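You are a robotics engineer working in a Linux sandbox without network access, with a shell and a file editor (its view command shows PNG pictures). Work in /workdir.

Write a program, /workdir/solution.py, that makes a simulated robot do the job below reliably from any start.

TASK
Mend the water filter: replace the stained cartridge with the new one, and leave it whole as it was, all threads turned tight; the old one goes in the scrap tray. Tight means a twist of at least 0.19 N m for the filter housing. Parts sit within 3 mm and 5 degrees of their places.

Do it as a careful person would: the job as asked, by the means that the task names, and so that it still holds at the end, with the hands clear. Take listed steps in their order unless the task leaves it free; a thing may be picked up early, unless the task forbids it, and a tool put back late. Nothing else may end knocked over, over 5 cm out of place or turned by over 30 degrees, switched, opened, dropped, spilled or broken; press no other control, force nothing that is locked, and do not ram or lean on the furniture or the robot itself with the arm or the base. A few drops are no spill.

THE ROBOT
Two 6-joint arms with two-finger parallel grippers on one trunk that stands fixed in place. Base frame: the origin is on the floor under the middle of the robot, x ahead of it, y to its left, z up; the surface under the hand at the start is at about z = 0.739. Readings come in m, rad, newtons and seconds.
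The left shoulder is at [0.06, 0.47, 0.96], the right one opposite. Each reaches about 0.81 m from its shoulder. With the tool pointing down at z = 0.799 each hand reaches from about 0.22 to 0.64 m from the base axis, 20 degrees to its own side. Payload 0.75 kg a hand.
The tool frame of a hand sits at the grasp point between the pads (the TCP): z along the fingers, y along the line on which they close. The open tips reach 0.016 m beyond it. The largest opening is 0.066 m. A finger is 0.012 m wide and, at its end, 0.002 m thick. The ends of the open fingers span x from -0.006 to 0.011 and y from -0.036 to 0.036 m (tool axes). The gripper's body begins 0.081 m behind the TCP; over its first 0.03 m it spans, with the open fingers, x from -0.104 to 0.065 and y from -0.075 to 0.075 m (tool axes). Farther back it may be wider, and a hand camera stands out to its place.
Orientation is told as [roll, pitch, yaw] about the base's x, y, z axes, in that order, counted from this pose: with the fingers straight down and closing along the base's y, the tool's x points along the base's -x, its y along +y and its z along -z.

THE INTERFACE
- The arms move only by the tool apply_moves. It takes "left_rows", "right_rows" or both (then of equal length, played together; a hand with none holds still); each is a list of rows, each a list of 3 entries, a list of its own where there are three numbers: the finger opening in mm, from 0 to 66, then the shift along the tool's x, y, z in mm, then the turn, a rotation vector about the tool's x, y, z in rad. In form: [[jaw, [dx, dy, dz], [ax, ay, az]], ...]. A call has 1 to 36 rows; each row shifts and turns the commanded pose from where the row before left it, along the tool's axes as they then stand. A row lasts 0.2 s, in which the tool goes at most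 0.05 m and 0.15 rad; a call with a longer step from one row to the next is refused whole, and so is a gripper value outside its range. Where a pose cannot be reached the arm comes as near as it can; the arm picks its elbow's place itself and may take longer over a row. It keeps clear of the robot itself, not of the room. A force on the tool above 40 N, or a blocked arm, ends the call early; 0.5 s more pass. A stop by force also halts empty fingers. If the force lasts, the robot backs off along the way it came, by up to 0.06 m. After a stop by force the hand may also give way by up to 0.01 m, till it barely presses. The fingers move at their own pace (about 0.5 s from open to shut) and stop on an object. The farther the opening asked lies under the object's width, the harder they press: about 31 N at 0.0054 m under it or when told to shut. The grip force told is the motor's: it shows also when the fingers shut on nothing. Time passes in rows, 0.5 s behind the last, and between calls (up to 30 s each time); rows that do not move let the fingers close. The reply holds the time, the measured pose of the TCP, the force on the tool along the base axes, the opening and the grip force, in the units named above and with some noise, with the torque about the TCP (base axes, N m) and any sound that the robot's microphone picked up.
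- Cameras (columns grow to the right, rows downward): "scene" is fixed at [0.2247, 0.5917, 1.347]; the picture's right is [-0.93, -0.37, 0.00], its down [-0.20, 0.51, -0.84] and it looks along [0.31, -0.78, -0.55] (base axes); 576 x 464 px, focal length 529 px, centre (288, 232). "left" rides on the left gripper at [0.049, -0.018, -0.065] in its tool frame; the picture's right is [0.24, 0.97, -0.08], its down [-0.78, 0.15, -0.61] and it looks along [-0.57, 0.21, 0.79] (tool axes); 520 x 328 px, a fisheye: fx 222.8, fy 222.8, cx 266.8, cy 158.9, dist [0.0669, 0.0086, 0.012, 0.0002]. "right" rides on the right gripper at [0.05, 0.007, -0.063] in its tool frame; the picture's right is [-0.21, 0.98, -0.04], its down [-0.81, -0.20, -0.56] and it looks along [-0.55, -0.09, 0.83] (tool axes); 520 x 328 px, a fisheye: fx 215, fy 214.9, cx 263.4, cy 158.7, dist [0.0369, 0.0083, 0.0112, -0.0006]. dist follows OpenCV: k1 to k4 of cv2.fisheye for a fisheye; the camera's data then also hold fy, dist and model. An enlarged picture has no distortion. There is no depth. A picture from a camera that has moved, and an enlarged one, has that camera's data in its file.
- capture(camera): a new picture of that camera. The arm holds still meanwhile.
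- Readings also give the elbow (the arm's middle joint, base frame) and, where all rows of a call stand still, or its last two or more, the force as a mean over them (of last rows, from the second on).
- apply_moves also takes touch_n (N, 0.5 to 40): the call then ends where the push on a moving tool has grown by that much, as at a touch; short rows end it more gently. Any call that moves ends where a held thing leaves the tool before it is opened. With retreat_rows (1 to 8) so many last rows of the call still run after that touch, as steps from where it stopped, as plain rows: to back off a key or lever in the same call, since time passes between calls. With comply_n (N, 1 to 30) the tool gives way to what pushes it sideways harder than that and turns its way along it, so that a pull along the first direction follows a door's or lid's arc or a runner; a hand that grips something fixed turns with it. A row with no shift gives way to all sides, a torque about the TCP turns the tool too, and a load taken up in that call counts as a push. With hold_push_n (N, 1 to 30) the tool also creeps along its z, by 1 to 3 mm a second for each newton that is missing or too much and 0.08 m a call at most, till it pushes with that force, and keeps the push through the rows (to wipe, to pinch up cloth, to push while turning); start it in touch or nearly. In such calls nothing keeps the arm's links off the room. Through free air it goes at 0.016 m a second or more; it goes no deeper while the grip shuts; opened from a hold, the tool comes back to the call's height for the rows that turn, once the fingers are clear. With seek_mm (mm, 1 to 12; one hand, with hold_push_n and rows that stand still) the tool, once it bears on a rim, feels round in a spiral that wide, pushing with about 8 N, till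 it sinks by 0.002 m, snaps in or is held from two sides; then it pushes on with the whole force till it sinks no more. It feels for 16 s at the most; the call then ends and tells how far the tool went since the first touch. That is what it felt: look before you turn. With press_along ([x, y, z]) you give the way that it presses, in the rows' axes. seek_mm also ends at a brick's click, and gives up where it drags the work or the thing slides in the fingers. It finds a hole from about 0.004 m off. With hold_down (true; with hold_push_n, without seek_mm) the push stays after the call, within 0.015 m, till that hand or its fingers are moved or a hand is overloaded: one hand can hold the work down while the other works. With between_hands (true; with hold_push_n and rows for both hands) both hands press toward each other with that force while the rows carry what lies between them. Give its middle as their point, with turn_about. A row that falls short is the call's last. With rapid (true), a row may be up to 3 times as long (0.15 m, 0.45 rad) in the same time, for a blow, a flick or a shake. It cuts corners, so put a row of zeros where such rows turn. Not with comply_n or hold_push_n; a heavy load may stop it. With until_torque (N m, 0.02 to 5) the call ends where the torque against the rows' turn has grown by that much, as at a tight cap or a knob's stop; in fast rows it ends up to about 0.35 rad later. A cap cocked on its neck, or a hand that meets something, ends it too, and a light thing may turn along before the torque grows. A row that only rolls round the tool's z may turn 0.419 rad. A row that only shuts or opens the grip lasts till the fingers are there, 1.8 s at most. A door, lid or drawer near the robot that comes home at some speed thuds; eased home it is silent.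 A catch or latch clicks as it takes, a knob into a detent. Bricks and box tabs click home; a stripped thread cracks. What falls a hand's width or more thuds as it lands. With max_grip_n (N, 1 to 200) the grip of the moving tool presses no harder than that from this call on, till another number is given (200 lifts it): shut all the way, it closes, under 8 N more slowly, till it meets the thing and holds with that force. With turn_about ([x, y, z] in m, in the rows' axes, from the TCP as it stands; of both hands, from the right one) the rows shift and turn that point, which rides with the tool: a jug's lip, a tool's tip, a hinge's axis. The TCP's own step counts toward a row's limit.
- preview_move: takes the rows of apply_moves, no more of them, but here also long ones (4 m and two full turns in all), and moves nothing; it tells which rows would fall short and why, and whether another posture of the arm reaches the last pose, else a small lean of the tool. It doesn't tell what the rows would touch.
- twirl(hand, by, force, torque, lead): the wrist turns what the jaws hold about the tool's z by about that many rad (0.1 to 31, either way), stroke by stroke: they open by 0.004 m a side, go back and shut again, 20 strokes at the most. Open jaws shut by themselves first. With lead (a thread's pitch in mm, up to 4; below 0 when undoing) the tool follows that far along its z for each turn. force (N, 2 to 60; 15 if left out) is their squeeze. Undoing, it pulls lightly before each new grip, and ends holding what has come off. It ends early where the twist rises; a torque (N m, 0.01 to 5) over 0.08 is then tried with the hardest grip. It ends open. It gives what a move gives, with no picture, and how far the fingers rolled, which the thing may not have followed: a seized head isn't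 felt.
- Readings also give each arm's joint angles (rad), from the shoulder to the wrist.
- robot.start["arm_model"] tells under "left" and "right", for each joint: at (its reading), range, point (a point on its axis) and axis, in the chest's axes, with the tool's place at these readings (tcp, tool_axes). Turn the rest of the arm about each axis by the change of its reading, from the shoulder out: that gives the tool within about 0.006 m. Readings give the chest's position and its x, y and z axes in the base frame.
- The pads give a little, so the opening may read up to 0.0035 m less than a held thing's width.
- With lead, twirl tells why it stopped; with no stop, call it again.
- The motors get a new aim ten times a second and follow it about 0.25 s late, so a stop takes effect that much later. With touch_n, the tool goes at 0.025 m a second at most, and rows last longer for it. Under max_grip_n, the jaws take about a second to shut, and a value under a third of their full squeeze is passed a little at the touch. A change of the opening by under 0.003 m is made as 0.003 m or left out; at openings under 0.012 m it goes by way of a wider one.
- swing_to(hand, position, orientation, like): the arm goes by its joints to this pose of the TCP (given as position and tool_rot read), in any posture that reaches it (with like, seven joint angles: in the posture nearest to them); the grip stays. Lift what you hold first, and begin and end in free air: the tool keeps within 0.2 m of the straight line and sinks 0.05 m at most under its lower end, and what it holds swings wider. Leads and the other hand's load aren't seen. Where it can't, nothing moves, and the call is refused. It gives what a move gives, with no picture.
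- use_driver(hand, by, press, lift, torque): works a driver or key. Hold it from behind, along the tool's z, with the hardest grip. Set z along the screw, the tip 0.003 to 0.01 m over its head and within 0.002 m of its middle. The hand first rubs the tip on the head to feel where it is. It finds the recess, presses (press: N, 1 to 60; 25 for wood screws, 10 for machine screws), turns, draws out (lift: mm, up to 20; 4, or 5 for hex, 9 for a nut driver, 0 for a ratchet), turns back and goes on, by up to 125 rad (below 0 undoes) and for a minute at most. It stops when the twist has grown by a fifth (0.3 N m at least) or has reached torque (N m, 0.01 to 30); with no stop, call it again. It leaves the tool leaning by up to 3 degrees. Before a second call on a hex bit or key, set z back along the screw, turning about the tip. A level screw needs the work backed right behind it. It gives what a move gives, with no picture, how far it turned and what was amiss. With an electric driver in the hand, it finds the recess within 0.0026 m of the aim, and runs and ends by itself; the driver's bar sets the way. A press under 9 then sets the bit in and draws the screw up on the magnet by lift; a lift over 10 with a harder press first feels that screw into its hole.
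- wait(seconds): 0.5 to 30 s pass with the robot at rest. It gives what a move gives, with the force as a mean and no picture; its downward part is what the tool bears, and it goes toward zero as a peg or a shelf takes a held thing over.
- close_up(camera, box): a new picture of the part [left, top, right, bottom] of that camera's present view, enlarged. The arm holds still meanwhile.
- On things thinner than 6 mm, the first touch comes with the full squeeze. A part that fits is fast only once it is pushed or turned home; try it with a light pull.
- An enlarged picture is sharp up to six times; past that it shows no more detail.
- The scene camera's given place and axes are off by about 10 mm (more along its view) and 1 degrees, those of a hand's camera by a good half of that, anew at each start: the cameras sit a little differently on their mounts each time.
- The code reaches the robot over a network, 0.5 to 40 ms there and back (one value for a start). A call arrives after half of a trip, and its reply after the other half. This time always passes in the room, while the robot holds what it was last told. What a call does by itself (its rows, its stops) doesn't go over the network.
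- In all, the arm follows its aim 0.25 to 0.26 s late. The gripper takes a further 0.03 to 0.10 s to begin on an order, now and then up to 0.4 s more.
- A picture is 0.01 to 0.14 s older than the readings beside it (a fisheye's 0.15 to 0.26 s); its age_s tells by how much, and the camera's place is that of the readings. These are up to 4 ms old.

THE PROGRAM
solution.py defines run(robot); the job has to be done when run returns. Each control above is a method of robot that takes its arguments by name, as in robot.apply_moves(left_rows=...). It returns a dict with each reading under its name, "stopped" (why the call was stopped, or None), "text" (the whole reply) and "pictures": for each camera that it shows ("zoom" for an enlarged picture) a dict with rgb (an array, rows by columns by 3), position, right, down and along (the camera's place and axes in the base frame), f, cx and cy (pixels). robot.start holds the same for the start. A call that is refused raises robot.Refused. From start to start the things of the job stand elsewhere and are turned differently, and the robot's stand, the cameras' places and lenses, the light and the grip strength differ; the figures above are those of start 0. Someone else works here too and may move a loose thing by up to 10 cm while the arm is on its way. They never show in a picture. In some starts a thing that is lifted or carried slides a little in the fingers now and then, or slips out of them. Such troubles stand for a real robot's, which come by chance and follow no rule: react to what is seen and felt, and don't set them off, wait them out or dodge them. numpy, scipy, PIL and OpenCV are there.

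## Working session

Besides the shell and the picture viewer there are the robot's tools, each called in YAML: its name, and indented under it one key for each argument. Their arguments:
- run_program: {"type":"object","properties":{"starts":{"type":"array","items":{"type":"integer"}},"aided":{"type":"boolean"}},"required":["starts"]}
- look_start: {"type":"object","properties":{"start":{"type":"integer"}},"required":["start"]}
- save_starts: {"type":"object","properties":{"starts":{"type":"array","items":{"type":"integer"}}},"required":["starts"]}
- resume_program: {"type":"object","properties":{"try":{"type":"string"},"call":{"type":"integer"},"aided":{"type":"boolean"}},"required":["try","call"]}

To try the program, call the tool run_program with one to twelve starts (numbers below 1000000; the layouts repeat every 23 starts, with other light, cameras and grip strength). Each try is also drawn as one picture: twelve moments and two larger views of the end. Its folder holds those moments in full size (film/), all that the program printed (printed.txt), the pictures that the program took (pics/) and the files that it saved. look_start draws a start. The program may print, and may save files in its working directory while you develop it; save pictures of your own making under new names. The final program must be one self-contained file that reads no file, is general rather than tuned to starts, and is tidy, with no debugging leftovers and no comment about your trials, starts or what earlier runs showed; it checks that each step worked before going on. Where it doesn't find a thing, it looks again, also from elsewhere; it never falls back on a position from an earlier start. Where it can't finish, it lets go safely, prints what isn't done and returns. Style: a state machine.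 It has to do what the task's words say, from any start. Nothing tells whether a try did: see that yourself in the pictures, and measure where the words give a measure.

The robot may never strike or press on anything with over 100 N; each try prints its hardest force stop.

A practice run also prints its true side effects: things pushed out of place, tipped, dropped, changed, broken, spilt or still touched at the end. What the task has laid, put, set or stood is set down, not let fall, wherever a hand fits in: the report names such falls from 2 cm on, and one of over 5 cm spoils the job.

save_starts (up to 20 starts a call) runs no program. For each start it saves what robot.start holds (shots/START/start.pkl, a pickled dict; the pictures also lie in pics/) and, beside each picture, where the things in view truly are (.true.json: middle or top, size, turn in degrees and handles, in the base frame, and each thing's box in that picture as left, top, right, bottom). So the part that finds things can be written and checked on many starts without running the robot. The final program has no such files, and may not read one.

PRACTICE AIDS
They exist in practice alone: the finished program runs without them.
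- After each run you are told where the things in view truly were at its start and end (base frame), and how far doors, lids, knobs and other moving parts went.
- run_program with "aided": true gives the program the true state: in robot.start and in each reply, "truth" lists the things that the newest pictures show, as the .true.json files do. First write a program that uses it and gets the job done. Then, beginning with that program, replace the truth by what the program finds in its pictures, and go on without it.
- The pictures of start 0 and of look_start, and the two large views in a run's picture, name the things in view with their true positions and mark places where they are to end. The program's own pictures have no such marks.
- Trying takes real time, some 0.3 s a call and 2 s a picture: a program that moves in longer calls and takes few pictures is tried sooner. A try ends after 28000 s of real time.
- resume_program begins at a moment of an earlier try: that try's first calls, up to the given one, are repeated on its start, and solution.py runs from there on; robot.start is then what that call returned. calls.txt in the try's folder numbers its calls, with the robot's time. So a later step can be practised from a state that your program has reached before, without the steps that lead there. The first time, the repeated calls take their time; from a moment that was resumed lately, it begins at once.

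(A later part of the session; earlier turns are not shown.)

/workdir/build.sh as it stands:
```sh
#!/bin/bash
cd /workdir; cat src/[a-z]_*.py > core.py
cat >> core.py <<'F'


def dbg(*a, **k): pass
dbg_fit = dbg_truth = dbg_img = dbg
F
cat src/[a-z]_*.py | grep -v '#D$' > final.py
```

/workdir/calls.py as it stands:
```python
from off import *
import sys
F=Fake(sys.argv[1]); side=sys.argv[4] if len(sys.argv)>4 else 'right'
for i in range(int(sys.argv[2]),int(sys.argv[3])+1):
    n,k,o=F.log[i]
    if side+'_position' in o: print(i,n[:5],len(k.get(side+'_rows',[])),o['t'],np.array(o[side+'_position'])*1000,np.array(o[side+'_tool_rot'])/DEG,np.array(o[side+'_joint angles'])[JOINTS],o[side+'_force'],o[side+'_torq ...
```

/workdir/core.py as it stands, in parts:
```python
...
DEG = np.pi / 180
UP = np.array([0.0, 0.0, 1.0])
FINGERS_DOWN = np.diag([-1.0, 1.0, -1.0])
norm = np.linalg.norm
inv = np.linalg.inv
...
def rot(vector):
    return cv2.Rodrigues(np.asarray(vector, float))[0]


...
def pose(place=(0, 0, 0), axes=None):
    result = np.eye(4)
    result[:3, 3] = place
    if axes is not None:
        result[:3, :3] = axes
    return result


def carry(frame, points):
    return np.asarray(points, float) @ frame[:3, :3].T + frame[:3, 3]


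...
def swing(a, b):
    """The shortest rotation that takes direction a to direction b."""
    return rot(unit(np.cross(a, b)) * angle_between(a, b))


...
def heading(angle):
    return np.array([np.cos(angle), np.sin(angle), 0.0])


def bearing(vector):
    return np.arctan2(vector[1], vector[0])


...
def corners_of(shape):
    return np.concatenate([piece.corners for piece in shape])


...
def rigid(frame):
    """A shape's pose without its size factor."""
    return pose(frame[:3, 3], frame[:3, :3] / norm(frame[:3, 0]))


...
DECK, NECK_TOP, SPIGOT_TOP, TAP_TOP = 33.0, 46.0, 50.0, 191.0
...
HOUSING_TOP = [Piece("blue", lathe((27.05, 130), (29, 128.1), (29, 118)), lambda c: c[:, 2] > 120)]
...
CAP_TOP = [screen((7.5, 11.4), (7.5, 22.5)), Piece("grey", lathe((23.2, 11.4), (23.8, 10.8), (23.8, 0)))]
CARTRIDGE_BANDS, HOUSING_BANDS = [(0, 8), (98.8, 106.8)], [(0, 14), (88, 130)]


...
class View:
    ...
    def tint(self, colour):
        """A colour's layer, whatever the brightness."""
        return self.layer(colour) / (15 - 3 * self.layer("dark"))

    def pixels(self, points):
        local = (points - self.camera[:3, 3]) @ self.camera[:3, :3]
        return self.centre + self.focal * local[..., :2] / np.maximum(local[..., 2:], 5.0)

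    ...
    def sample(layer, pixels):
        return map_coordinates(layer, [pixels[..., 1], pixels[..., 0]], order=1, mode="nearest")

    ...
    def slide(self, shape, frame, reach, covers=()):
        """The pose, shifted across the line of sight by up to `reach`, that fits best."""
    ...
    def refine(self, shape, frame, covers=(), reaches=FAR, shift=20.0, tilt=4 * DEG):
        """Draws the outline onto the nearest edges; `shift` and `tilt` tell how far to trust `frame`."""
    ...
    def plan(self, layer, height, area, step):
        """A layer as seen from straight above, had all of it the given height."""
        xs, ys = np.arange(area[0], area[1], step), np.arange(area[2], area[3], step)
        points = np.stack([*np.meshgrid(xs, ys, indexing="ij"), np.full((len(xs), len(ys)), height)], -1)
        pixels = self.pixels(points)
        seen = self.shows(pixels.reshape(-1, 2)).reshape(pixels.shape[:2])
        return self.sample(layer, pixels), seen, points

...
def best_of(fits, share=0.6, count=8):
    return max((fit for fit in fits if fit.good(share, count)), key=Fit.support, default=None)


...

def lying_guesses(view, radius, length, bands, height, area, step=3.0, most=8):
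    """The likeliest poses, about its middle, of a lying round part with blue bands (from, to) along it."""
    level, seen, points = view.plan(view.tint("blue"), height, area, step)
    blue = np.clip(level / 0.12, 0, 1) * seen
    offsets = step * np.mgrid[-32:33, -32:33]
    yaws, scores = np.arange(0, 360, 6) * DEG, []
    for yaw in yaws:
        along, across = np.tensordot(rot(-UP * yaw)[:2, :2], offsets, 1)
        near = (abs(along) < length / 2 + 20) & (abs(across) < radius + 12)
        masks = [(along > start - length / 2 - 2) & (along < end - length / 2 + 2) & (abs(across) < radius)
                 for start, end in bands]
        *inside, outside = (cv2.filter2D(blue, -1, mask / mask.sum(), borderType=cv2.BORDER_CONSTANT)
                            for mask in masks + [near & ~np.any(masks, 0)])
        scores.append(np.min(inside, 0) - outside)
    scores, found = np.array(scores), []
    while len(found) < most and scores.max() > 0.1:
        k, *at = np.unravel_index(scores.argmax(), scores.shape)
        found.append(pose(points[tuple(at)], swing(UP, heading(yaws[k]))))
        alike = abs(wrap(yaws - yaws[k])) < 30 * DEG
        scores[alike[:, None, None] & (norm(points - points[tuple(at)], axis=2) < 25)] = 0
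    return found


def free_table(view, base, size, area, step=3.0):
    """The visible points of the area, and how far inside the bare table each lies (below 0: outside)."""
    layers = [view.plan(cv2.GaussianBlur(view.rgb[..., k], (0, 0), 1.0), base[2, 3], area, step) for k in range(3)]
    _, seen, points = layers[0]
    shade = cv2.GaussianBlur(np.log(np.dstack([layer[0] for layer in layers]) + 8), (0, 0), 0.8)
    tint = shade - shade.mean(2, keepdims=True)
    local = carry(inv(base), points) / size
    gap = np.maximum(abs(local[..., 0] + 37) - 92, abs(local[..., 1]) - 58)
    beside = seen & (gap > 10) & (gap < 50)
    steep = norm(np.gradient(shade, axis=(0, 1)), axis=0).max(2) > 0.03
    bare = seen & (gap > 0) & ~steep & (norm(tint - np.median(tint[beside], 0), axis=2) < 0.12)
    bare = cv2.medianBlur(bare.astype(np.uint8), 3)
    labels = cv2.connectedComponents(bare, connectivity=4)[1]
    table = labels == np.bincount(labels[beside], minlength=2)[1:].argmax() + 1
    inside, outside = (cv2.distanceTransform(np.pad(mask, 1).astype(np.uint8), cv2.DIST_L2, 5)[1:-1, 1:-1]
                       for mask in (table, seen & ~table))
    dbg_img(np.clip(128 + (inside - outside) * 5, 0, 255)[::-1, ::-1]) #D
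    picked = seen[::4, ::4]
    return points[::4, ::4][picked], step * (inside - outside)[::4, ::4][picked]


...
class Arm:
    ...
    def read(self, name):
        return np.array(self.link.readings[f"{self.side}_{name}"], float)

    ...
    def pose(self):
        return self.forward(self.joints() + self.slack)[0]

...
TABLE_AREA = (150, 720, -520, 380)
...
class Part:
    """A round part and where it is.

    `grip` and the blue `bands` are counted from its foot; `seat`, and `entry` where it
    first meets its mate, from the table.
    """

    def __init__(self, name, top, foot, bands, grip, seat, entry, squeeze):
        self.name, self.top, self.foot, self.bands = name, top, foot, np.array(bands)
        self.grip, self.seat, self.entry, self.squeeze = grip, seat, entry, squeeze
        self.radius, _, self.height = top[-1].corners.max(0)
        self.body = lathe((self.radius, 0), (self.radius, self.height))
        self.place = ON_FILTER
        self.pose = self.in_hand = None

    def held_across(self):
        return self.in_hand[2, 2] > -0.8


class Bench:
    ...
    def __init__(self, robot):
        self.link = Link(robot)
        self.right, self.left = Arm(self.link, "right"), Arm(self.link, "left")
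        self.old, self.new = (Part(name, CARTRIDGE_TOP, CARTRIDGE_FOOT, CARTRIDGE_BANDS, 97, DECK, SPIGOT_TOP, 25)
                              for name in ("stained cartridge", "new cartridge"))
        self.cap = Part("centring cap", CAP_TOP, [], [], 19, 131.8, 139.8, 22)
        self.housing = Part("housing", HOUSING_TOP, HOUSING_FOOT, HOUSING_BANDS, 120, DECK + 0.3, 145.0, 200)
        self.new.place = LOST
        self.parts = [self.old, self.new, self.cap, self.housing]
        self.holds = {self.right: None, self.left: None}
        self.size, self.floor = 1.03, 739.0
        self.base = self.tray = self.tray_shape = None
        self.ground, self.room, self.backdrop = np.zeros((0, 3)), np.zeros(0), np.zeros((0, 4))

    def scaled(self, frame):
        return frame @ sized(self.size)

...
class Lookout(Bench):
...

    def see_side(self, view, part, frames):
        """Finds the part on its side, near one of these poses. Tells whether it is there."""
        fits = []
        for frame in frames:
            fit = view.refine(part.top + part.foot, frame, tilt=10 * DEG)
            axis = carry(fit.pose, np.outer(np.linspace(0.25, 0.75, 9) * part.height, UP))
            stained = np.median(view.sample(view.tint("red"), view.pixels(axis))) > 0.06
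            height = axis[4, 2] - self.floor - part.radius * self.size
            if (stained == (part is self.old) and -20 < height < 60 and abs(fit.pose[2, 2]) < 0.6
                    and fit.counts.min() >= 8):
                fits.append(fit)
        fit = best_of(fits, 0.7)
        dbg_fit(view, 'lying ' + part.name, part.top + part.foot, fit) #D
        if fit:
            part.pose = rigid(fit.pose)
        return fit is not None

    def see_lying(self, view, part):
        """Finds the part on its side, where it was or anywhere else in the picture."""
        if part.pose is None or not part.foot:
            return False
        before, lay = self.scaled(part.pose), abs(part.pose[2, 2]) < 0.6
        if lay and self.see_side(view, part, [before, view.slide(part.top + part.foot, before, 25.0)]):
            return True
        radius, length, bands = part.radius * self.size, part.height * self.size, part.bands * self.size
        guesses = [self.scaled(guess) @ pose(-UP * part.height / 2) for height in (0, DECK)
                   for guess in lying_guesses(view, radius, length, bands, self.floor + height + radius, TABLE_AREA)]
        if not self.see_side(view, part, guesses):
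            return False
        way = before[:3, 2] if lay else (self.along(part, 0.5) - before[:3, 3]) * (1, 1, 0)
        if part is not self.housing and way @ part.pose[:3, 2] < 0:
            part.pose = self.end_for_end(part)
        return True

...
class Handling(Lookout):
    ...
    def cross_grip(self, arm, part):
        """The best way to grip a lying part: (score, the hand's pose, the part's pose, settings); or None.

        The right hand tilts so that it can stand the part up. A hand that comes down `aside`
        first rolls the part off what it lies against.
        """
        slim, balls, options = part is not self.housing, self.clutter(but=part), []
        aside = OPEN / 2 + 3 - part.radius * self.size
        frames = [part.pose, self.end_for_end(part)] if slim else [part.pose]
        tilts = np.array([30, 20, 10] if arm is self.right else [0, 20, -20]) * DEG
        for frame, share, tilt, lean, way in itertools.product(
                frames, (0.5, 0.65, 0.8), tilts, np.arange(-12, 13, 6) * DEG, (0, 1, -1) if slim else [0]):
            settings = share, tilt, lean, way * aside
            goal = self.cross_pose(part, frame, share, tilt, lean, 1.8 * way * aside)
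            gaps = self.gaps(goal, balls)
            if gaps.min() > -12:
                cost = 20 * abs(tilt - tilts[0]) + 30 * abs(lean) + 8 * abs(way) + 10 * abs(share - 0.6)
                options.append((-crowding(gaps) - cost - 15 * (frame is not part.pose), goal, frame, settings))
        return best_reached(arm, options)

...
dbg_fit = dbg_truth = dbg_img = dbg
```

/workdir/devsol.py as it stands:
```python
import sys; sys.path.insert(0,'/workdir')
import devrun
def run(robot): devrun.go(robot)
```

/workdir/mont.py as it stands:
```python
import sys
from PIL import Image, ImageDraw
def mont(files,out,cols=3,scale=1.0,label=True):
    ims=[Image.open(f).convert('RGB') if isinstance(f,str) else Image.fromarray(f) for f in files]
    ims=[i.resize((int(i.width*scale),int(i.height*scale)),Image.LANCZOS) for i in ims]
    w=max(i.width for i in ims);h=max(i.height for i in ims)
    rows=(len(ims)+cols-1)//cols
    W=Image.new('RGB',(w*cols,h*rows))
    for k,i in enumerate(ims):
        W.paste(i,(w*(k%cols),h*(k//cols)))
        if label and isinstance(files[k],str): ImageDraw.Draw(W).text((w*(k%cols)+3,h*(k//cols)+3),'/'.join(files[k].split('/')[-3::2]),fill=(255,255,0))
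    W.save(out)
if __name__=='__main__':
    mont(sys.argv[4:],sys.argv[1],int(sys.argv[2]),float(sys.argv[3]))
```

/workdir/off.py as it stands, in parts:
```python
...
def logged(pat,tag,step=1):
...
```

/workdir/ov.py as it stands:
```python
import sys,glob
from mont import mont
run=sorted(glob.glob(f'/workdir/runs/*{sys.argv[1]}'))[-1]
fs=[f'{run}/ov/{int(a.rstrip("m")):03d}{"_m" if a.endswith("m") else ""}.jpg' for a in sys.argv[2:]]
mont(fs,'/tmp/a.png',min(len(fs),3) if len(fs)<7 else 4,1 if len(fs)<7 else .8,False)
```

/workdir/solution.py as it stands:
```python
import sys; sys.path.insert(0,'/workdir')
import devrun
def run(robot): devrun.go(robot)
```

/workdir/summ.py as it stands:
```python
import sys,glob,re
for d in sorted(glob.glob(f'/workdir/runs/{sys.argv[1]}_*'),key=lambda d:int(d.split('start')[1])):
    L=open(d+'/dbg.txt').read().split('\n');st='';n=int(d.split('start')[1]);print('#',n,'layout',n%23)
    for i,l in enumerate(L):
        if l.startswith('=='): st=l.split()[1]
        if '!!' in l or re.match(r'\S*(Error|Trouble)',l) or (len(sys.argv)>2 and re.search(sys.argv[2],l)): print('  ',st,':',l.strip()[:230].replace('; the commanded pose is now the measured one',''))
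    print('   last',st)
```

View /workdir/runs/022_start123/film.png

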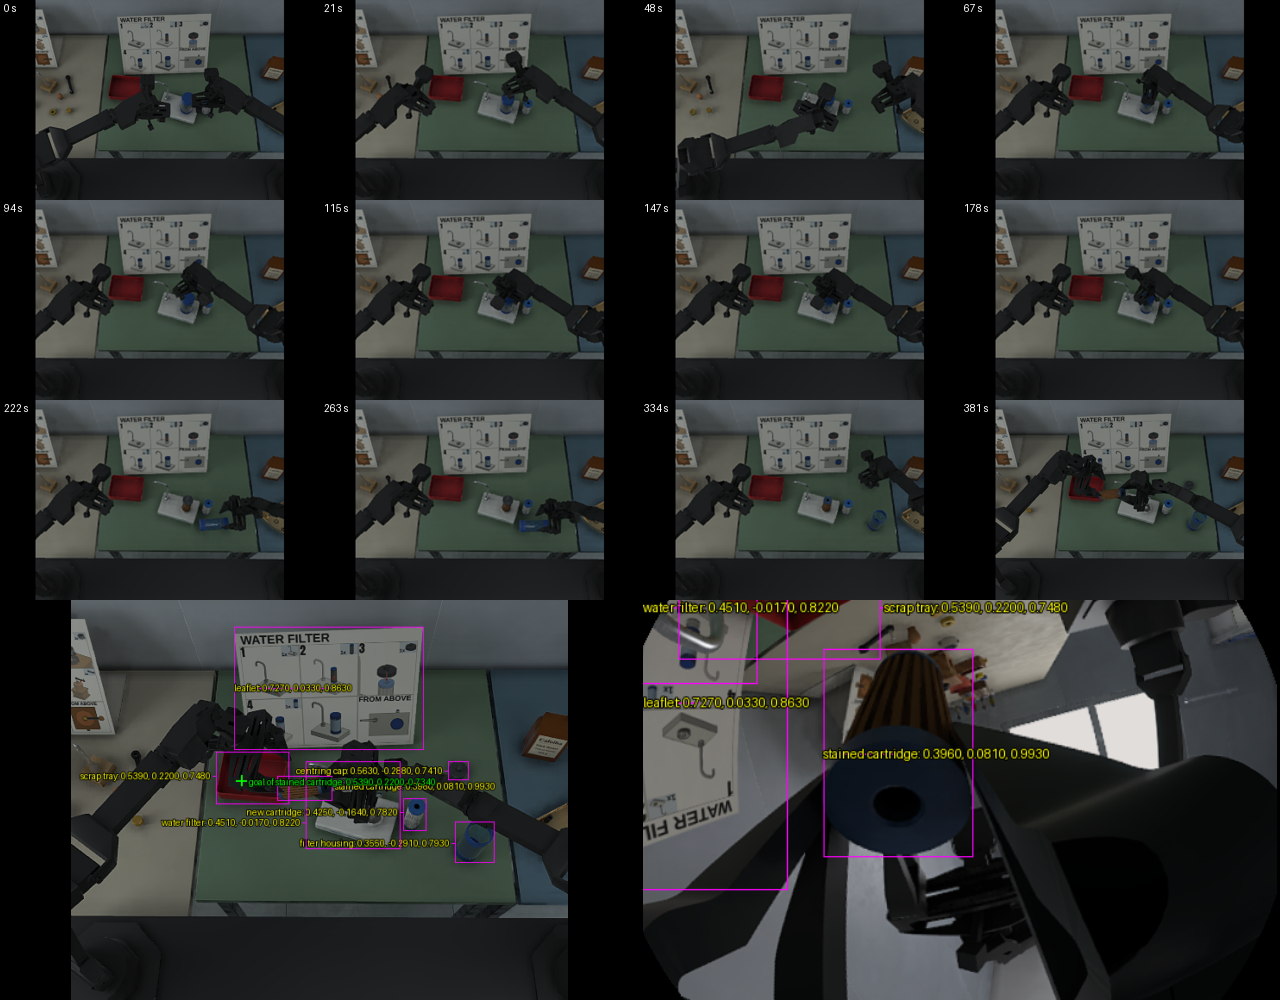

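```bash
cd /workdir && python calls.py 022_start123 138 141 && python ov.py 022_start123 37 38 40 42 45 47
```

```text
138 wait 0 197.6 [ 424.5  -66.4 1009.1] [ 0.52 -0.69 47.78] [0.83 0.76 0.56 0.01 1.81 0.  ] [0.2, 0.6, -2.6] [0.12, 0.0, 0.01] 0.0558 20.9
140 apply 17 202.2 [ 359.6 -284.1  889.4] [ 1.6 -1.2 30.6] [ 0.54  0.12  2.02  0.03  0.98 -0.01] [0.1, 0.8, -0.1] [-0.01, 0.13, -0.03] 0.0 16.5
141 wait 0 203.7 [ 359.6 -284.1  889.4] [ 1.6 -1.2 30.6] [ 0.54  0.12  2.02  0.03  0.98 -0.01] [0.8, 0.1, -0.1] [-0.01, 0.07, 0.0] 0.0 16.5
```

View /tmp/a.png

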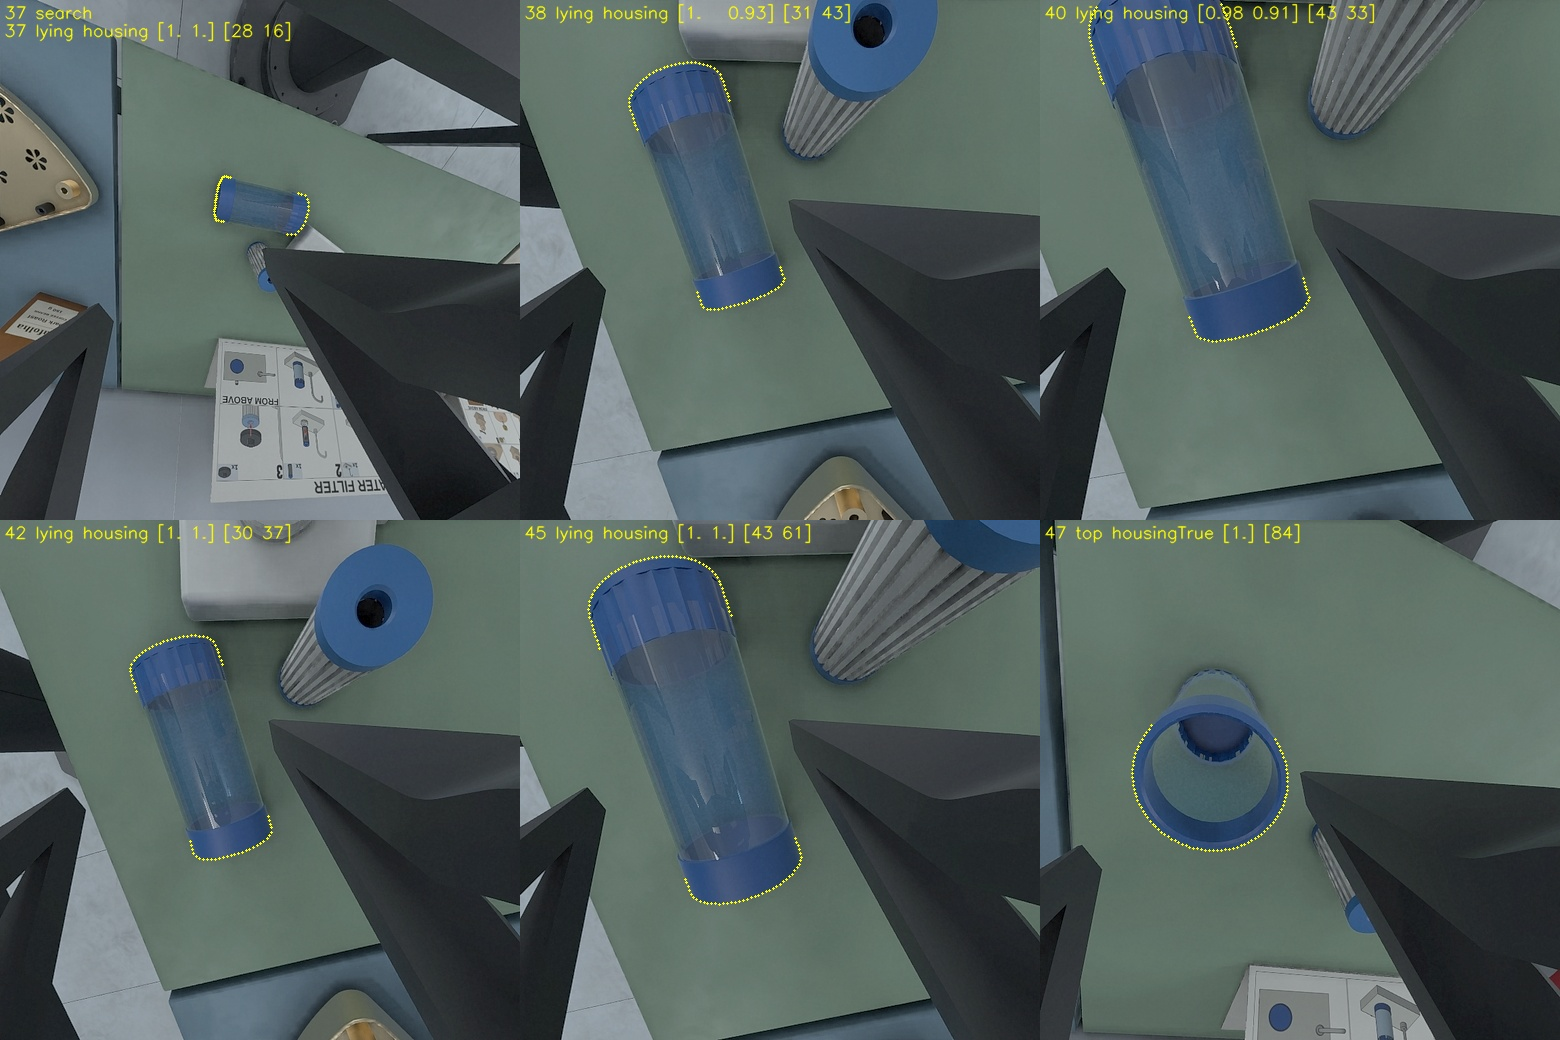

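```bash
cd /workdir && cat > t1.py <<'EOF'
from off import *
for run,n,t,shape,frame,v in logged('022_start123','lying'):
    sight=carry(inv(frame),v.camera[:3,3])
    zs=np.arange(2,130,3.0)
    out=[]
    for a in (-70,0,70):
        pts=28*heading(bearing(sight)+a*DEG)+np.outer(zs,UP)
        out.append(v.sample(v.tint('blue'),v.pixels(carry(frame,pts))))
    print(n)
    for o in out: print('  ',' '.join(f'{100*x:3.0f}' for x in np.r_[o[:12],o[-12:]]))
print(np.r_[zs[:12],zs[-12:]])
EOF
python t1.py; python calls.py 022_start123 155 160;  python calls.py 022_start123 176 180
```

```text
37
    24  24  24  23  21  21  20  15  10   8   8   8   8   8   8   8   8  11  21  26  27  27  27  27
    27  30  30  30  30  29  29  27  20  14  12  12  16  16  16  16  16  16  20  28  30  30  30  30
    30  31  31  30  27  25  23  18  12   9   8   8   8   8   8   7   7  10  21  29  30  30  30  29
38
    18  18  18  18  18  16  16  12   8   7   6   6   5   5   5   4   4  14  22  22  22  22  21  20
    29  29  28  29  30  30  30  31  13  13  14  14  17  17  17  19  23  24  32  31  30  31  31  31
    32  32  32  32  31  32  30  18   9   7   6   7   6   5   5   5   6  18  27  26  27  28  28  25
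39
    15  15  15  14  13  13  13   7   6   6   4   5   4   4   4   4   4  14  21  20  20  20  20  19
    27  29  30  30  30  30  30  30  13  13  11  12  17  17  17  21  22  24  33  33  33  32  32  32
    34  34  34  34  35  35  34  13   7   7   6   6   5   5   5   4   5  19  27  27  28  27  26  25
40
    13  15  14  14  12  11  13   6   6   6   5   5   4   4   4   3   3  13  21  20  20  20  21  19
    26  28  29  30  30  30  30  30  13  12  12  11  17  18  16  16  19  23  34  34  34  33  33  33
    34  34  34  34  34  35  34  14   7   7   6   6   4   4   5   4   4  17  26  28  27  27  27  26
41
    19  22  24  24  24  22  21  19  10   7   7   7   7   8   7   8  11  19  25  26  26  25  24  20
    27  31  30  30  30  29  29  27  21  17  16  17  14  13  14  15  14  19  28  29  29  29  28  25
    26  30  31  30  29  26  25  23  12   8   8   8   6   6   6   6   9  19  28  28  28  28  28  24
42
    21  22  21  22  16  17  17  14   8   6   6   7   5   5   4   4   7  16  22  22  21  21  20  18
    30  31  32  32  31  25  26  26  17  14  14  16  20  20  22  22  22  25  29  29  30  30  30  30
    36  35  35  35  29  30  29  25   9   7   7   7   6   5   5   5   9  21  28  27  27  27  27  25
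43
    20  20  21  19  13  15  17  10   7   6   5   6   3   3   3   3   6  16  18  19  19  19  18  17
    27  27  28  28  28  25  26  26  13  13  14  15  19  22  23  23  23  27  29  29  29  29  29  29
    33  33  33  33  21  22  22  14   8   7   7   6   4   4   4   4  10  21  26  26  26  26  26  25
44
    20  19  21  19  12  14  15  10   7   5   5   6   4   3   3   3   6  16  20  19  19  18  19  17
    28  28  28  28  27  25  25  25  13  13  14  15  19  21  23  23  23  28  29  30  30  30  29  30
    32  34  33  33  22  21  22  14   8   7   6   7   4   4   4   4   9  20  27  27  26  25  26  25
45
    20  20  21  19  14  15  17  10   7   6   5   6   4   3   3   3   6  16  19  19  18  18  18  17
    27  27  27  27  27  26  26  26  13  13  14  15  19  20  23  23  22  27  29  29  29  29  30  29
    32  33  33  33  22  23  22  14   8   7   6   6   4   4   4   4   9  21  27  26  26  26  26  24
[  2.   5.   8.  11.  14.  17.  20.  23.  26.  29.  32.  35.  95.  98. 101. 104. 107. 110. 113. 116. 119. 122. 125. 128.]
155 wait 0 227.5 [ 355.5 -232.4  814.7] [ -0.4   27.73 -89.32] [0.45 0.3  2.17 0.82 0.62 1.33] [0.0, -0.4, 1.5] [0.01, 0.07, 0.0] 0.0659 0.0
157 apply 15 231.2 [ 354.2 -234.   767.2] [ -0.4   27.9  -89.61] [0.45 0.44 2.19 1.02 0.53 1.1 ] [-0.5, -0.3, 1.5] [0.0, 0.05, 0.09] 0.0659 0.0
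158 apply 2 232.3 [ 354.4 -234.2  767.1] [ -0.57  27.73 -89.78] [0.45 0.44 2.19 1.01 0.53 1.12] [-0.4, 0.5, 3.0] [0.18, -0.05, -0.09] 0.0557 21.2
159 apply 9 234.4 [ 354.2 -234.5  803.5] [ -0.69  27.79 -89.61] [0.45 0.34 2.19 0.87 0.6  1.28] [1.1, 0.4, -2.1] [0.0, -0.08, -0.05] 0.0 14.8
160 wait 0 236.0 [ 353.8 -234.5  803.5] [ -0.8   27.79 -89.5 ] [0.45 0.34 2.19 0.87 0.6  1.28] [0.0, 0.0, 0.9] [0.01, -0.04, -0.06] 0.0 15.3
176 apply 13 266.9 [ 344.4 -212.3  814.2] [ -0.29  27.1  -92.59] [0.53 0.29 2.19 0.84 0.55 1.45] [0.0, -0.7, 1.4] [-0.03, 0.05, 0.05] 0.0659 0.0
177 wait 0 268.0 [ 344.4 -212.3  814.2] [ -0.29  27.1  -92.59] [0.53 0.29 2.19 0.84 0.55 1.45] [0.1, 0.5, 1.8] [-0.06, 0.04, 0.06] 0.0659 0.0
179 apply 15 271.6 [ 343.4 -215.7  765. ] [ -0.92  27.27 -92.93] [0.52 0.44 2.2  1.07 0.47 1.18] [-0.3, -0.8, 1.2] [-0.04, 0.05, 0.07] 0.0659 0.1
180 apply 2 272.7 [ 344.5 -216.2  764.8] [ -0.46  27.16 -92.7 ] [0.52 0.44 2.2  1.07 0.46 1.17] [1.0, 0.5, 3.4] [0.13, 0.0, 0.02] 0.0549 21.2
```

```bash
cd /workdir && cat > t1.py <<'EOF'
from off import *
import sys
def widths(view,frame):
    towards = bearing(carry(inv(frame), view.camera[:3, 3]))
    depths = np.arange(15, 30, 0.25); res=[]
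    for heights in (depths, 130 - depths):
        lines = [28.5 * heading(towards + a * DEG) + np.outer(heights, UP) for a in (-70,-60,-50,-40,40,50,60,70)]
        profile = view.sample(view.tint("blue"), view.pixels(carry(frame, lines))).mean(0)
        res.append(depths[4+(profile[:-8]-profile[8:]).argmax()])
    return np.array(res)
for run,n,t,shape,frame,v in logged(sys.argv[1],'lying housing'):
    f2=v.refine(shape,frame@pose(UP*130,FINGERS_DOWN),tilt=10*DEG)
    print(run,n,widths(v,frame),widths(v,f2.pose),f2.shares,f2.counts, frame[:3,2], f2.pose[:3,2])
EOF
python t1.py 022_start123
```

```text
022_start123 37 [25.5  16.75] [16.75 26.5 ] [1. 1.] [27 16] [ 0.04 -0.95  0.07] [-0.05  0.95 -0.05]
022_start123 38 [24.25 19.75] [19.25 25.5 ] [0.97 1.  ] [39 33] [ 0.06 -0.95  0.05] [-0.05  0.95  0.  ]
022_start123 39 [24.   20.25] [19.25 25.25] [0.97 1.  ] [33 45] [ 0.06 -0.95  0.04] [-0.05  0.95  0.  ]
022_start123 40 [23.75 20.25] [19.25 25.5 ] [1. 1.] [28 46] [ 0.06 -0.95  0.04] [-0.05  0.95  0.  ]
022_start123 41 [25. 20.] [19.  25.5] [1.   0.95] [28 22] [-0.01 -0.95  0.06] [-0.    0.95 -0.02]
022_start123 42 [24.5 20. ] [19.25 25.25] [1. 1.] [35 32] [ 0.   -0.95  0.06] [ 0.01  0.95 -0.  ]
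022_start123 43 [24.   20.75] [19.5  25.25] [1.   0.98] [57 46] [ 0.   -0.95  0.05] [ 0.01  0.95 -0.01]
022_start123 44 [24.  20.5] [19.5  25.25] [1. 1.] [57 47] [ 0.   -0.95  0.05] [ 0.01  0.95 -0.  ]
022_start123 45 [24.   20.75] [19.5 25. ] [1. 1.] [57 46] [ 0.   -0.95  0.05] [ 0.01  0.95 -0.  ]
```

```bash
cd /workdir && python - <<'EOF'
def edit(p,*pairs):
    s=open(p).read()
    for a,b in pairs:
        assert s.count(a)==1,(p,a,s.count(a))
        s=s.replace(a,b)
    open(p,'w').write(s)
def swap(p,a,b,new):
    s=open(p).read(); i=s.index(a); j=s.index(b,i); open(p,'w').write(s[:i]+new+s[j:])
open('ed.py','w').write('''def edit(p,*pairs):
    p='/workdir/src/'+p+'.py'; s=open(p).read()
    for a,b in pairs:
        assert s.count(a)==1,(p,a,s.count(a))
        s=s.replace(a,b)
    open(p,'w').write(s)
def swap(p,a,b,new):
    p='/workdir/src/'+p+'.py'; s=open(p).read(); i=s.index(a); j=s.index(b,i); open(p,'w').write(s[:i]+new+s[j:])
''')
from ed import *
swap('c_vision','def lying_guesses(','def free_table(','''def lying_guesses(view, radius, length, band, height, area, step=3.0, most=5):
    """The likeliest poses of a lying round part with a blue band at each end, either way round."""
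    level, seen, points = view.plan(view.tint("blue"), height, area, step)
    blue = np.clip(level / 0.16, 0, 1) * seen
    offsets = step * np.mgrid[-32:33, -32:33]
    yaws, scores = np.arange(0, 180, 6) * DEG, []
    for yaw in yaws:
        along, across = np.tensordot(rot(-UP * yaw)[:2, :2], offsets, 1)
        near = (abs(along) < length / 2 + 20) & (abs(across) < radius + 12)
        masks = [(abs(end * along - (length - band) / 2) < band / 2 + 2) & (abs(across) < radius) for end in (1, -1)]
        *inside, outside = (cv2.filter2D(blue, -1, mask / mask.sum(), borderType=cv2.BORDER_CONSTANT)
                            for mask in masks + [near & ~np.any(masks, 0)])
        scores.append(np.min(inside, 0) - outside)
    scores, found = np.array(scores), []
    while len(found) < 2 * most and scores.max() > 0.08:
        k, *at = np.unravel_index(scores.argmax(), scores.shape)
        middle, axis = points[tuple(at)], heading(yaws[k])
        found += [pose(middle - way * length / 2, swing(UP, way)) for way in (axis, -axis)]
        alike = abs(np.sin(yaws - yaws[k])) < 0.5
        scores[alike[:, None, None] & (norm(points - middle, axis=2) < 25)] = 0
    return found


def housing_bands(view, frame):
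    """How wide the blue bands at the foot and at the top of a lying housing look; the closed end's is wider."""
    facing = bearing(carry(inv(frame), view.camera[:3, 3]))
    flanks = np.array([28.5 * heading(facing + side * angle * DEG) for side in (1, -1) for angle in (40, 50, 60, 70)])
    depths, widths = np.arange(15, 30, 0.25), []
    for heights in (depths, corners_of(HOUSING_TOP)[:, 2].max() - depths):
        points = carry(frame, flanks[:, None] + np.outer(heights, UP))
        profile = view.sample(view.tint("blue"), view.pixels(points)).mean(0)
        widths.append(depths[4 + (profile[:-8] - profile[8:]).argmax()])
    return widths


''')
edit('b_shapes',("CARTRIDGE_BANDS, HOUSING_BANDS = [(0, 8), (98.8, 106.8)], [(0, 14), (88, 130)]\n",""))
edit('f_cell',('''    `grip` and the blue `bands` are counted from its foot; `seat`, and `entry` where it
    first meets its mate, from the table.
''','''    `band` is the width of its blue ends. `grip` is counted from its foot; `seat`, and
    `entry` where it first meets its mate, from the table.
'''),
('foot, bands, grip','foot, band, grip'),
('self.bands = name, top, foot, np.array(bands)','self.band = name, top, foot, band'),
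('CARTRIDGE_BANDS','8'),('HOUSING_BANDS','22'),('CAP_TOP, [], [], 19','CAP_TOP, [], 0, 19'))
swap('f_cell','    def see_side(','        way = before[:3, 2] if lay','''    def looks_like(self, view, part, frame):
        """Whether what lies at `frame` is this cartridge by its stain, or the housing the right way round."""
        if part is self.housing:
            foot, top = housing_bands(view, frame)
            return top > foot
        axis = carry(frame, np.outer(np.linspace(0.25, 0.75, 9) * part.height, UP))
        return (np.median(view.sample(view.tint("red"), view.pixels(axis))) > 0.06) == (part is self.old)

    def see_side(self, view, part, frames):
        """Finds the part on its side, near one of these poses. Tells whether it is there."""
        fits = [view.refine(part.top + part.foot, frame, tilt=10 * DEG) for frame in frames]
        level = self.floor + part.radius * self.size
        fit = best_of([fit for fit in fits if fit.counts.min() >= 8 and abs(fit.pose[2, 2]) < 0.6
                       and -20 < carry(fit.pose, UP * part.height / 2)[2] - level < 60
                       and self.looks_like(view, part, fit.pose)], 0.7)
        dbg_fit(view, 'lying ' + part.name, part.top + part.foot, fit) #D
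        if fit:
            part.pose = rigid(fit.pose)
        return fit is not None

    def see_lying(self, view, part):
        """Finds the part on its side, where it was or anywhere else in the picture."""
        if part.pose is None or not part.band:
            return False
        before, lay = self.scaled(part.pose), abs(part.pose[2, 2]) < 0.6
        if lay and self.see_side(view, part, [before, view.slide(part.top + part.foot, before, 25.0)]):
            return True
        radius, length, band = self.size * np.array([part.radius, part.height, part.band])
        guesses = [self.scaled(guess) for height in (0, DECK)
                   for guess in lying_guesses(view, radius, length, band, self.floor + height + radius, TABLE_AREA)]
        if not self.see_side(view, part, guesses):
            return False
''')
edit('g_hands',("10 * abs(share - 0.6)","30 * abs(share - 0.55)"),("(0.5, 0.65, 0.8), tilts","(0.42, 0.55, 0.68, 0.8), tilts"))
EOF
./build.sh; cp devsol.py solution.py
```

```text
(no output)
```

run_program:
  starts: [115,117,123,126]
  aided: true

```text
start 115: the program ran to its end; ended at 584 s after 438 calls; force stops 0; side effects: none; picture: runs/023_start115/film.png
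truly, at the start (base frame, m): new cartridge middle [0.537, -0.31, 0.793], turned -6.0 degrees; filter housing middle [0.458, -0.142, 0.838], turned -104.0 degrees; stained cartridge middle [0.458, -0.142, 0.826], turned -104.0 degrees; scrap top [0.566, 0.132, 0.743], turned -92.0 degrees; water filter middle [0.481, -0.087, 0.835], turned -104.0 degrees; scrap tray middle [0.566, 0.132, 0.757], turned -92.0 degrees
truly, at the end (base frame, m): new cartridge middle [0.458, -0.142, 0.826], turned 15.0 degrees; filter housing middle [0.458, -0.142, 0.838], turned 142.0 degrees; stained cartridge middle [0.542, 0.132, 0.763], turned -2.0 degrees; scrap top [0.566, 0.132, 0.743], turned -92.0 degrees; water filter middle [0.481, -0.087, 0.835], turned -104.0 degrees; top nut middle [0.442, 0.422, 0.749], turned -125.0 degrees; scrap tray middle [0.566, 0.132, 0.757], turned -92.0 degrees; thrust collar middle [0.505, 0.472, 0.745], turned -133.0 degrees; ring burr middle [0.433, 0.535, 0.75], turned -41.0 degrees
The housing is tightened with 0.36 N m.
The filter is mended and the stained cartridge is in the scrap tray.

start 117: the program ran to its end; ended at 574 s after 433 calls; force stops 0; side effects: none; picture: runs/023_start117/film.png
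truly, at the start (base frame, m): new cartridge middle [0.56, -0.259, 0.79], turned -85.0 degrees; filter housing middle [0.45, -0.116, 0.835], turned -67.0 degrees; stained cartridge middle [0.45, -0.116, 0.823], turned -67.0 degrees; scrap top [0.432, 0.159, 0.741], turned -95.0 degrees; scrap tray middle [0.432, 0.159, 0.755], turned -95.0 degrees; water filter middle [0.434, -0.058, 0.832], turned -67.0 degrees; top nut middle [0.378, 0.392, 0.746], turned -107.0 degrees
truly, at the end (base frame, m): new cartridge middle [0.45, -0.116, 0.823], turned -66.0 degrees; filter housing middle [0.45, -0.116, 0.835], turned 88.0 degrees; stained cartridge middle [0.433, 0.159, 0.76], turned -4.0 degrees; scrap top [0.432, 0.159, 0.741], turned -95.0 degrees; top nut middle [0.378, 0.392, 0.746], turned -107.0 degrees; scrap tray middle [0.432, 0.159, 0.755], turned -95.0 degrees; water filter middle [0.434, -0.058, 0.832], turned -67.0 degrees; crank grip middle [0.428, 0.457, 0.756], turned -120.0 degrees; thrust collar middle [0.354, 0.514, 0.742], turned -145.0 degrees; crank middle [0.552, 0.449, 0.752], turned -89.0 degrees
The housing is tightened with 0.37 N m.
The filter is mended and the stained cartridge is in the scrap tray.

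start 123: the program ran to its end; ended at 605 s after 451 calls; force stops 0; side effects: none; picture: runs/023_start123/film.png
truly, at the start (base frame, m): new cartridge middle [0.425, -0.164, 0.782], turned -61.0 degrees; filter housing middle [0.426, -0.069, 0.825], turned -107.0 degrees; stained cartridge middle [0.426, -0.069, 0.814], turned -107.0 degrees; scrap top [0.539, 0.22, 0.734], turned -95.0 degrees; water filter middle [0.451, -0.017, 0.822], turned -107.0 degrees; scrap tray middle [0.539, 0.22, 0.748], turned -95.0 degrees
truly, at the end (base frame, m): new cartridge middle [0.426, -0.069, 0.814], turned -53.0 degrees; centring cap middle [0.551, -0.257, 0.741], turned -104.0 degrees; filter housing middle [0.354, -0.29, 0.793], turned 91.0 degrees; stained cartridge middle [0.541, 0.222, 0.754], turned -5.0 degrees; scrap top [0.539, 0.22, 0.734], turned -95.0 degrees; scrap tray middle [0.539, 0.22, 0.748], turned -95.0 degrees; water filter middle [0.45, -0.017, 0.822], turned -108.0 degrees; top nut middle [0.425, 0.493, 0.74], turned -91.0 degrees
park: the right arm was stopped: stopped in row 10 (right hand): the held thing left the tool; the commanded pose is now the measured one
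fit_cap: the centring cap is not seen where it was
fit_cap: the centring cap is not seen where it was
fit_cap: the centring cap is not seen where it was
fit_cap: the centring cap is not seen where it was
fit_cap: the centring cap is not seen where it was
fit_cap: the centring cap is not seen where it was
fit_cap: the centring cap is not seen where it was
fit_cap: the centring cap is not seen where it was
fit_cap: the centring cap is not seen where it was
fit_cap: the centring cap is not seen where it was
fit_cap: the centring cap is not seen where it was
fit_cap: the centring cap is not seen where it was
fit_cap: the centring cap is not seen where it was
Not done: the filter is not closed tight over the new cartridge.
The stained cartridge is in the tray.
The new cartridge is on the filter.
The centring cap is out of sight.
The housing is standing on the table.

start 126: the program ran to its end; ended at 677 s after 506 calls; force stops 0; side effects: none; picture: runs/023_start126/film.png
truly, at the start (base frame, m): new cartridge middle [0.482, -0.308, 0.79], turned 85.0 degrees; centring cap middle [0.434, -0.108, 0.882], turned -100.0 degrees; filter housing middle [0.434, -0.108, 0.836], turned -100.0 degrees; stained cartridge middle [0.434, -0.108, 0.824], turned -100.0 degrees; scrap top [0.529, 0.176, 0.74], turned -83.0 degrees; water filter middle [0.452, -0.049, 0.833], turned -100.0 degrees; scrap tray middle [0.529, 0.176, 0.753], turned -83.0 degrees
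truly, at the end (base frame, m): new cartridge middle [0.434, -0.108, 0.824], turned 95.0 degrees; centring cap middle [0.433, -0.107, 0.882], turned -103.0 degrees; filter housing middle [0.433, -0.108, 0.836], turned -3.0 degrees; stained cartridge middle [0.521, 0.173, 0.76], turned 7.0 degrees; scrap top [0.529, 0.176, 0.74], turned -83.0 degrees; scrap tray middle [0.529, 0.176, 0.753], turned -83.0 degrees; water filter middle [0.452, -0.05, 0.833], turned -100.0 degrees; top nut middle [0.468, 0.424, 0.746], turned -122.0 degrees; thrust collar middle [0.462, 0.515, 0.742], turned -46.0 degrees
fit_new: the right arm was stopped: stopped in row 5 (right hand): the held thing left the tool; the commanded pose is now the measured one
The housing is tightened with 0.40 N m.
The filter is mended and the stained cartridge is in the scrap tray.
```

```bash
cd /workdir && python summ.py 023 'tray|^lay|dropped|^found' | grep -v "fit_cap : Trouble" | grep -v "true scrap" | cut -c1-170 | head -70; awk '/== take_cap/{f=1} f' runs/023_start123/dbg.txt | grep -i "cap" | cut -c1-150 | head -36
```

```text
# 115 layout 0
   survey_tray : == survey_tray 24.3
   survey_tray : tray [556.06 133.15 734.17] 90.0 (160.0, 128.0, np.True_)
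   scrap_old : lay 24.432858492574194 [ 0.05 -0.   -1.  ]
   scrap_old : pic 54 tray [0.96] [135]
   scrap_old : tray shift [-1.55 -0.93  0.  ]
   scrap_old : lay 25.376623626250115 [ 0.05 -0.01 -1.  ]
   scrap_old : -2.7/-0.5 -0.8/-0.7 1.8/0.6 3.3/-0.5 1.9/0.3 4.3/1.5 6.7/6.3     pic 55 tray [0.81] [172]
   scrap_old : tray shift [ 3.56 -0.75  0.  ]
   scrap_old : ends in tray [ 53.35  25.33  24.16 -53.34  24.57  23.11] [80. 64. 35.]
   screw_on : !! call 400 542.3 ['stopped in row 25 (right hand): the torque grew by the amount asked']
   tighten : !! call 434 578.3 ["right hand out of reach, approached as far as the arm can: row 1 (row 1: the arm can't take that pose from this posture; short by 0.0 m a
   last report
# 117 layout 2
   survey_tray : == survey_tray 23.4
   survey_tray : tray [438.38 156.26 740.21] 85.91438293457031 (174.98275756835938, 123.96986389160156, np.True_)
   scrap_old : lay 29.024032895038946 [ 0.  0. -1.]
   scrap_old : pic 49 tray [0.91] [137]
   scrap_old : tray shift [-4.18  1.55  0.  ]
   scrap_old : lay 29.98420039130193 [ 0.  0. -1.]
   scrap_old : -1.2/-0.2 -1.0/0.3 -0.2/0.3 -1.0/0.2 0.8/0.5 2.1/2.9 4.6/8.0     pic 50 tray [0.99] [174]
   scrap_old : tray shift [ 2.71 -1.65  0.  ]
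   scrap_old : ends in tray [ 53.45  -0.6   23.96 -52.41  -0.97  22.79] [87.49 61.98 35.  ]
   screw_on : !! call 396 533.4 ['stopped in row 35 (right hand): the torque grew by the amount asked']
   last report
# 123 layout 8
   survey_tray : == survey_tray 28.9
   survey_tray : tray [539.93 215.08 732.05] 84.47245788574219 (159.5770721435547, 122.78124237060547, np.True_)
   park : !! call 179 248.6 ['heard: thud', 'stopped in row 10 (right hand): the held thing left the tool']
   park : Trouble the right arm was stopped: stopped in row 10 (right hand): the held thing left the tool
   recover : dropped centring cap foot [ 120.28 -198.39  163.8 ]
   search : found centring cap standing on the table (array([ 555.29, -257.76,  720.21]), array([-0.,  0.,  1.]))
   scrap_old : lay 29.09416580283958 [ 0.  0. -1.]
   scrap_old : pic 56 tray [0.95] [116]
   scrap_old : tray shift [-2.94  0.12  0.  ]
   scrap_old : lay 29.981392574899676 [ 0.  0. -1.]
   scrap_old : -2.2/0.2 0.3/0.4 -0.1/0.0 -0.8/0.0 -1.7/0.4 -0.1/-0.3 1.6/1.4 4.0/6.5     pic 57 tray [0.8] [168]
   scrap_old : tray shift [ 2.89 -1.86  0.  ]
   scrap_old : ends in tray [ 54.84  -3.22  21.83 -47.01  -2.81  19.27] [79.79 61.39 35.  ]
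   search : found centring cap standing on the table (array([ 555.64, -258.41,  721.67]), array([-0., -0.,  1.]))
   search : found centring cap standing on the table (array([ 555.44, -251.36,  710.11]), array([-0.,  0.,  1.]))
   search : found centring cap standing on the table (array([ 555.09, -252.06,  712.84]), array([-0.,  0.,  1.]))
   search : found centring cap standing on the table (array([ 555.47, -258.85,  716.53]), array([-0.,  0.,  1.]))
   search : found centring cap standing on the table (array([ 555.38, -257.93,  711.33]), array([-0.,  0.,  1.]))
   search : found centring cap standing on the table (array([ 555.64, -258.11,  718.08]), array([-0.,  0.,  1.]))
   search : found centring cap standing on the table (array([ 554.82, -257.94,  720.42]), array([-0.,  0.,  1.]))
   search : found centring cap standing on the table (array([ 555.  , -257.92,  724.58]), array([-0., -0.,  1.]))
   search : found centring cap standing on the table (array([ 554.82, -250.86,  711.53]), array([-0.,  0.,  1.]))
   search : found centring cap standing on the table (array([ 555.3 , -258.8 ,  723.98]), array([-0.,  0.,  1.]))
   search : found centring cap standing on the table (array([ 555.8 , -258.41,  718.09]), array([-0.,  0.,  1.]))
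   search : found centring cap standing on the table (array([ 554.81, -257.94,  724.35]), array([-0.,  0.,  1.]))
   last report
# 126 layout 11
   survey_tray : == survey_tray 24.2
   survey_tray : tray [507.7  191.8  733.38] 97.76516628265381 (157.2717742919922, 121.06143951416016, np.True_)
   scrap_old : lay 28.89723188993008 [ 0. -0. -1.]
   scrap_old : pic 50 tray [0.97] [117]
   scrap_old : tray shift [-5.22  0.29  0.  ]
   scrap_old : lay 29.984180308775603 [ 0. -0. -1.]
   scrap_old : -2.2/0.2 -1.7/0.0 -0.6/0.9 -2.1/2.2 -0.1/0.5 2.3/3.0 4.9/5.5 7.1/8.3     pic 51 tray [1.] [164]
   scrap_old : tray shift [ 5.47 -0.05  0.  ]
   scrap_old : ends in tray [ 52.84   8.37  25.77 -55.42   8.11  25.64] [78.64 60.53 35.  ]
   fit_new : !! call 243 330.9 ['stopped in row 5 (right hand): the held thing left the tool']
   fit_new : Trouble the right arm was stopped: stopped in row 5 (right hand): the held thing left the tool
   recover : dropped new cartridge foot [  43.11 -176.59   78.94]
   search : found new cartridge fallen over (array([ 448.72, -225.68,  755.27]), array([-0.32,  0.95,  0.01]))
   screw_on : !! call 468 636.1 ['stopped in row 3 (right hand): the torque grew by the amount asked']
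   last report
== take_cap 219.8
    pic 41 top centring capTrue [0.   0.81] [ 0 94] 
    pic 42 top centring capTrue [0.   0.85] [  0 114] 
    pic 43 top centring capTrue [0.   0.84] [  0 110] 
    pic 44 held centring cap [0.  0.8] [  0 101] 
    pic 45 held centring cap [0.   0.74] [  0 101] 
   true centring cap [0.426, -0.068, 0.903] -109.0 1 [0.892, 0.915]
    pic 46 held centring cap [0.   0.75] [  0 102] 
spot centring cap [ 558.   -292.    732.05] 48.7391833834283
   true centring cap [0.551, -0.257, 0.741] -104.0 180 [0.73, 0.752]
dropped centring cap foot [ 120.28 -198.39  163.8 ]
    pic 47 top centring capFalse [0. 1.] [ 0 48] 
    pic 47 top centring capTrue [0.   0.92] [ 0 48] 
found centring cap standing on the table (array([ 555.29, -257.76,  720.21]), array([-0.,  0.,  1.]))
== fit_cap 388.3
    pic 70 top centring capFalse [0.   0.44] [  0 114] 
    pic 70 top centring capFalse [0.   0.44] [  0 114] 
    pic 70 top centring capFalse [0.   0.21] [  0 107] 
    pic 70 top centring capFalse [0.  0.1] [ 0 51] 
    pic 70 top centring capFalse [0.   0.46] [  0 112] 
Trouble the centring cap is not seen where it was
    pic 71 top centring capFalse [0.   0.23] [ 0 48] 
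    pic 71 top centring capTrue [0.   0.88] [ 0 48] 
found centring cap standing on the table (array([ 555.64, -258.41,  721.67]), array([-0., -0.,  1.]))
== fit_cap 402.4
    pic 72 top centring capFalse [0.   0.42] [  0 108] 
    pic 72 top centring capFalse [0.   0.48] [  0 106] 
    pic 72 top centring capFalse [0.   0.08] [ 0 51] 
    pic 72 top centring capFalse [0.   0.29] [  0 102] 
    pic 72 top centring capFalse [0.  0.2] [  0 102] 
    pic 72 top centring capFalse [0.   0.31] [  0 106] 
Trouble the centring cap is not seen where it was
    pic 73 top centring capFalse [0.   0.25] [ 0 48] 
    pic 73 top centring capFalse [0.   0.75] [ 0 48] 
    pic 73 top centring capFalse [0.   0.38] [ 0 37] 
    pic 73 top centring capFalse [0.   0.16] [ 0 44] 
```

```bash
cd /workdir && cp final.py solution.py && python ov.py 023_start123 43 47 70 71
```

```text
(no output)
```

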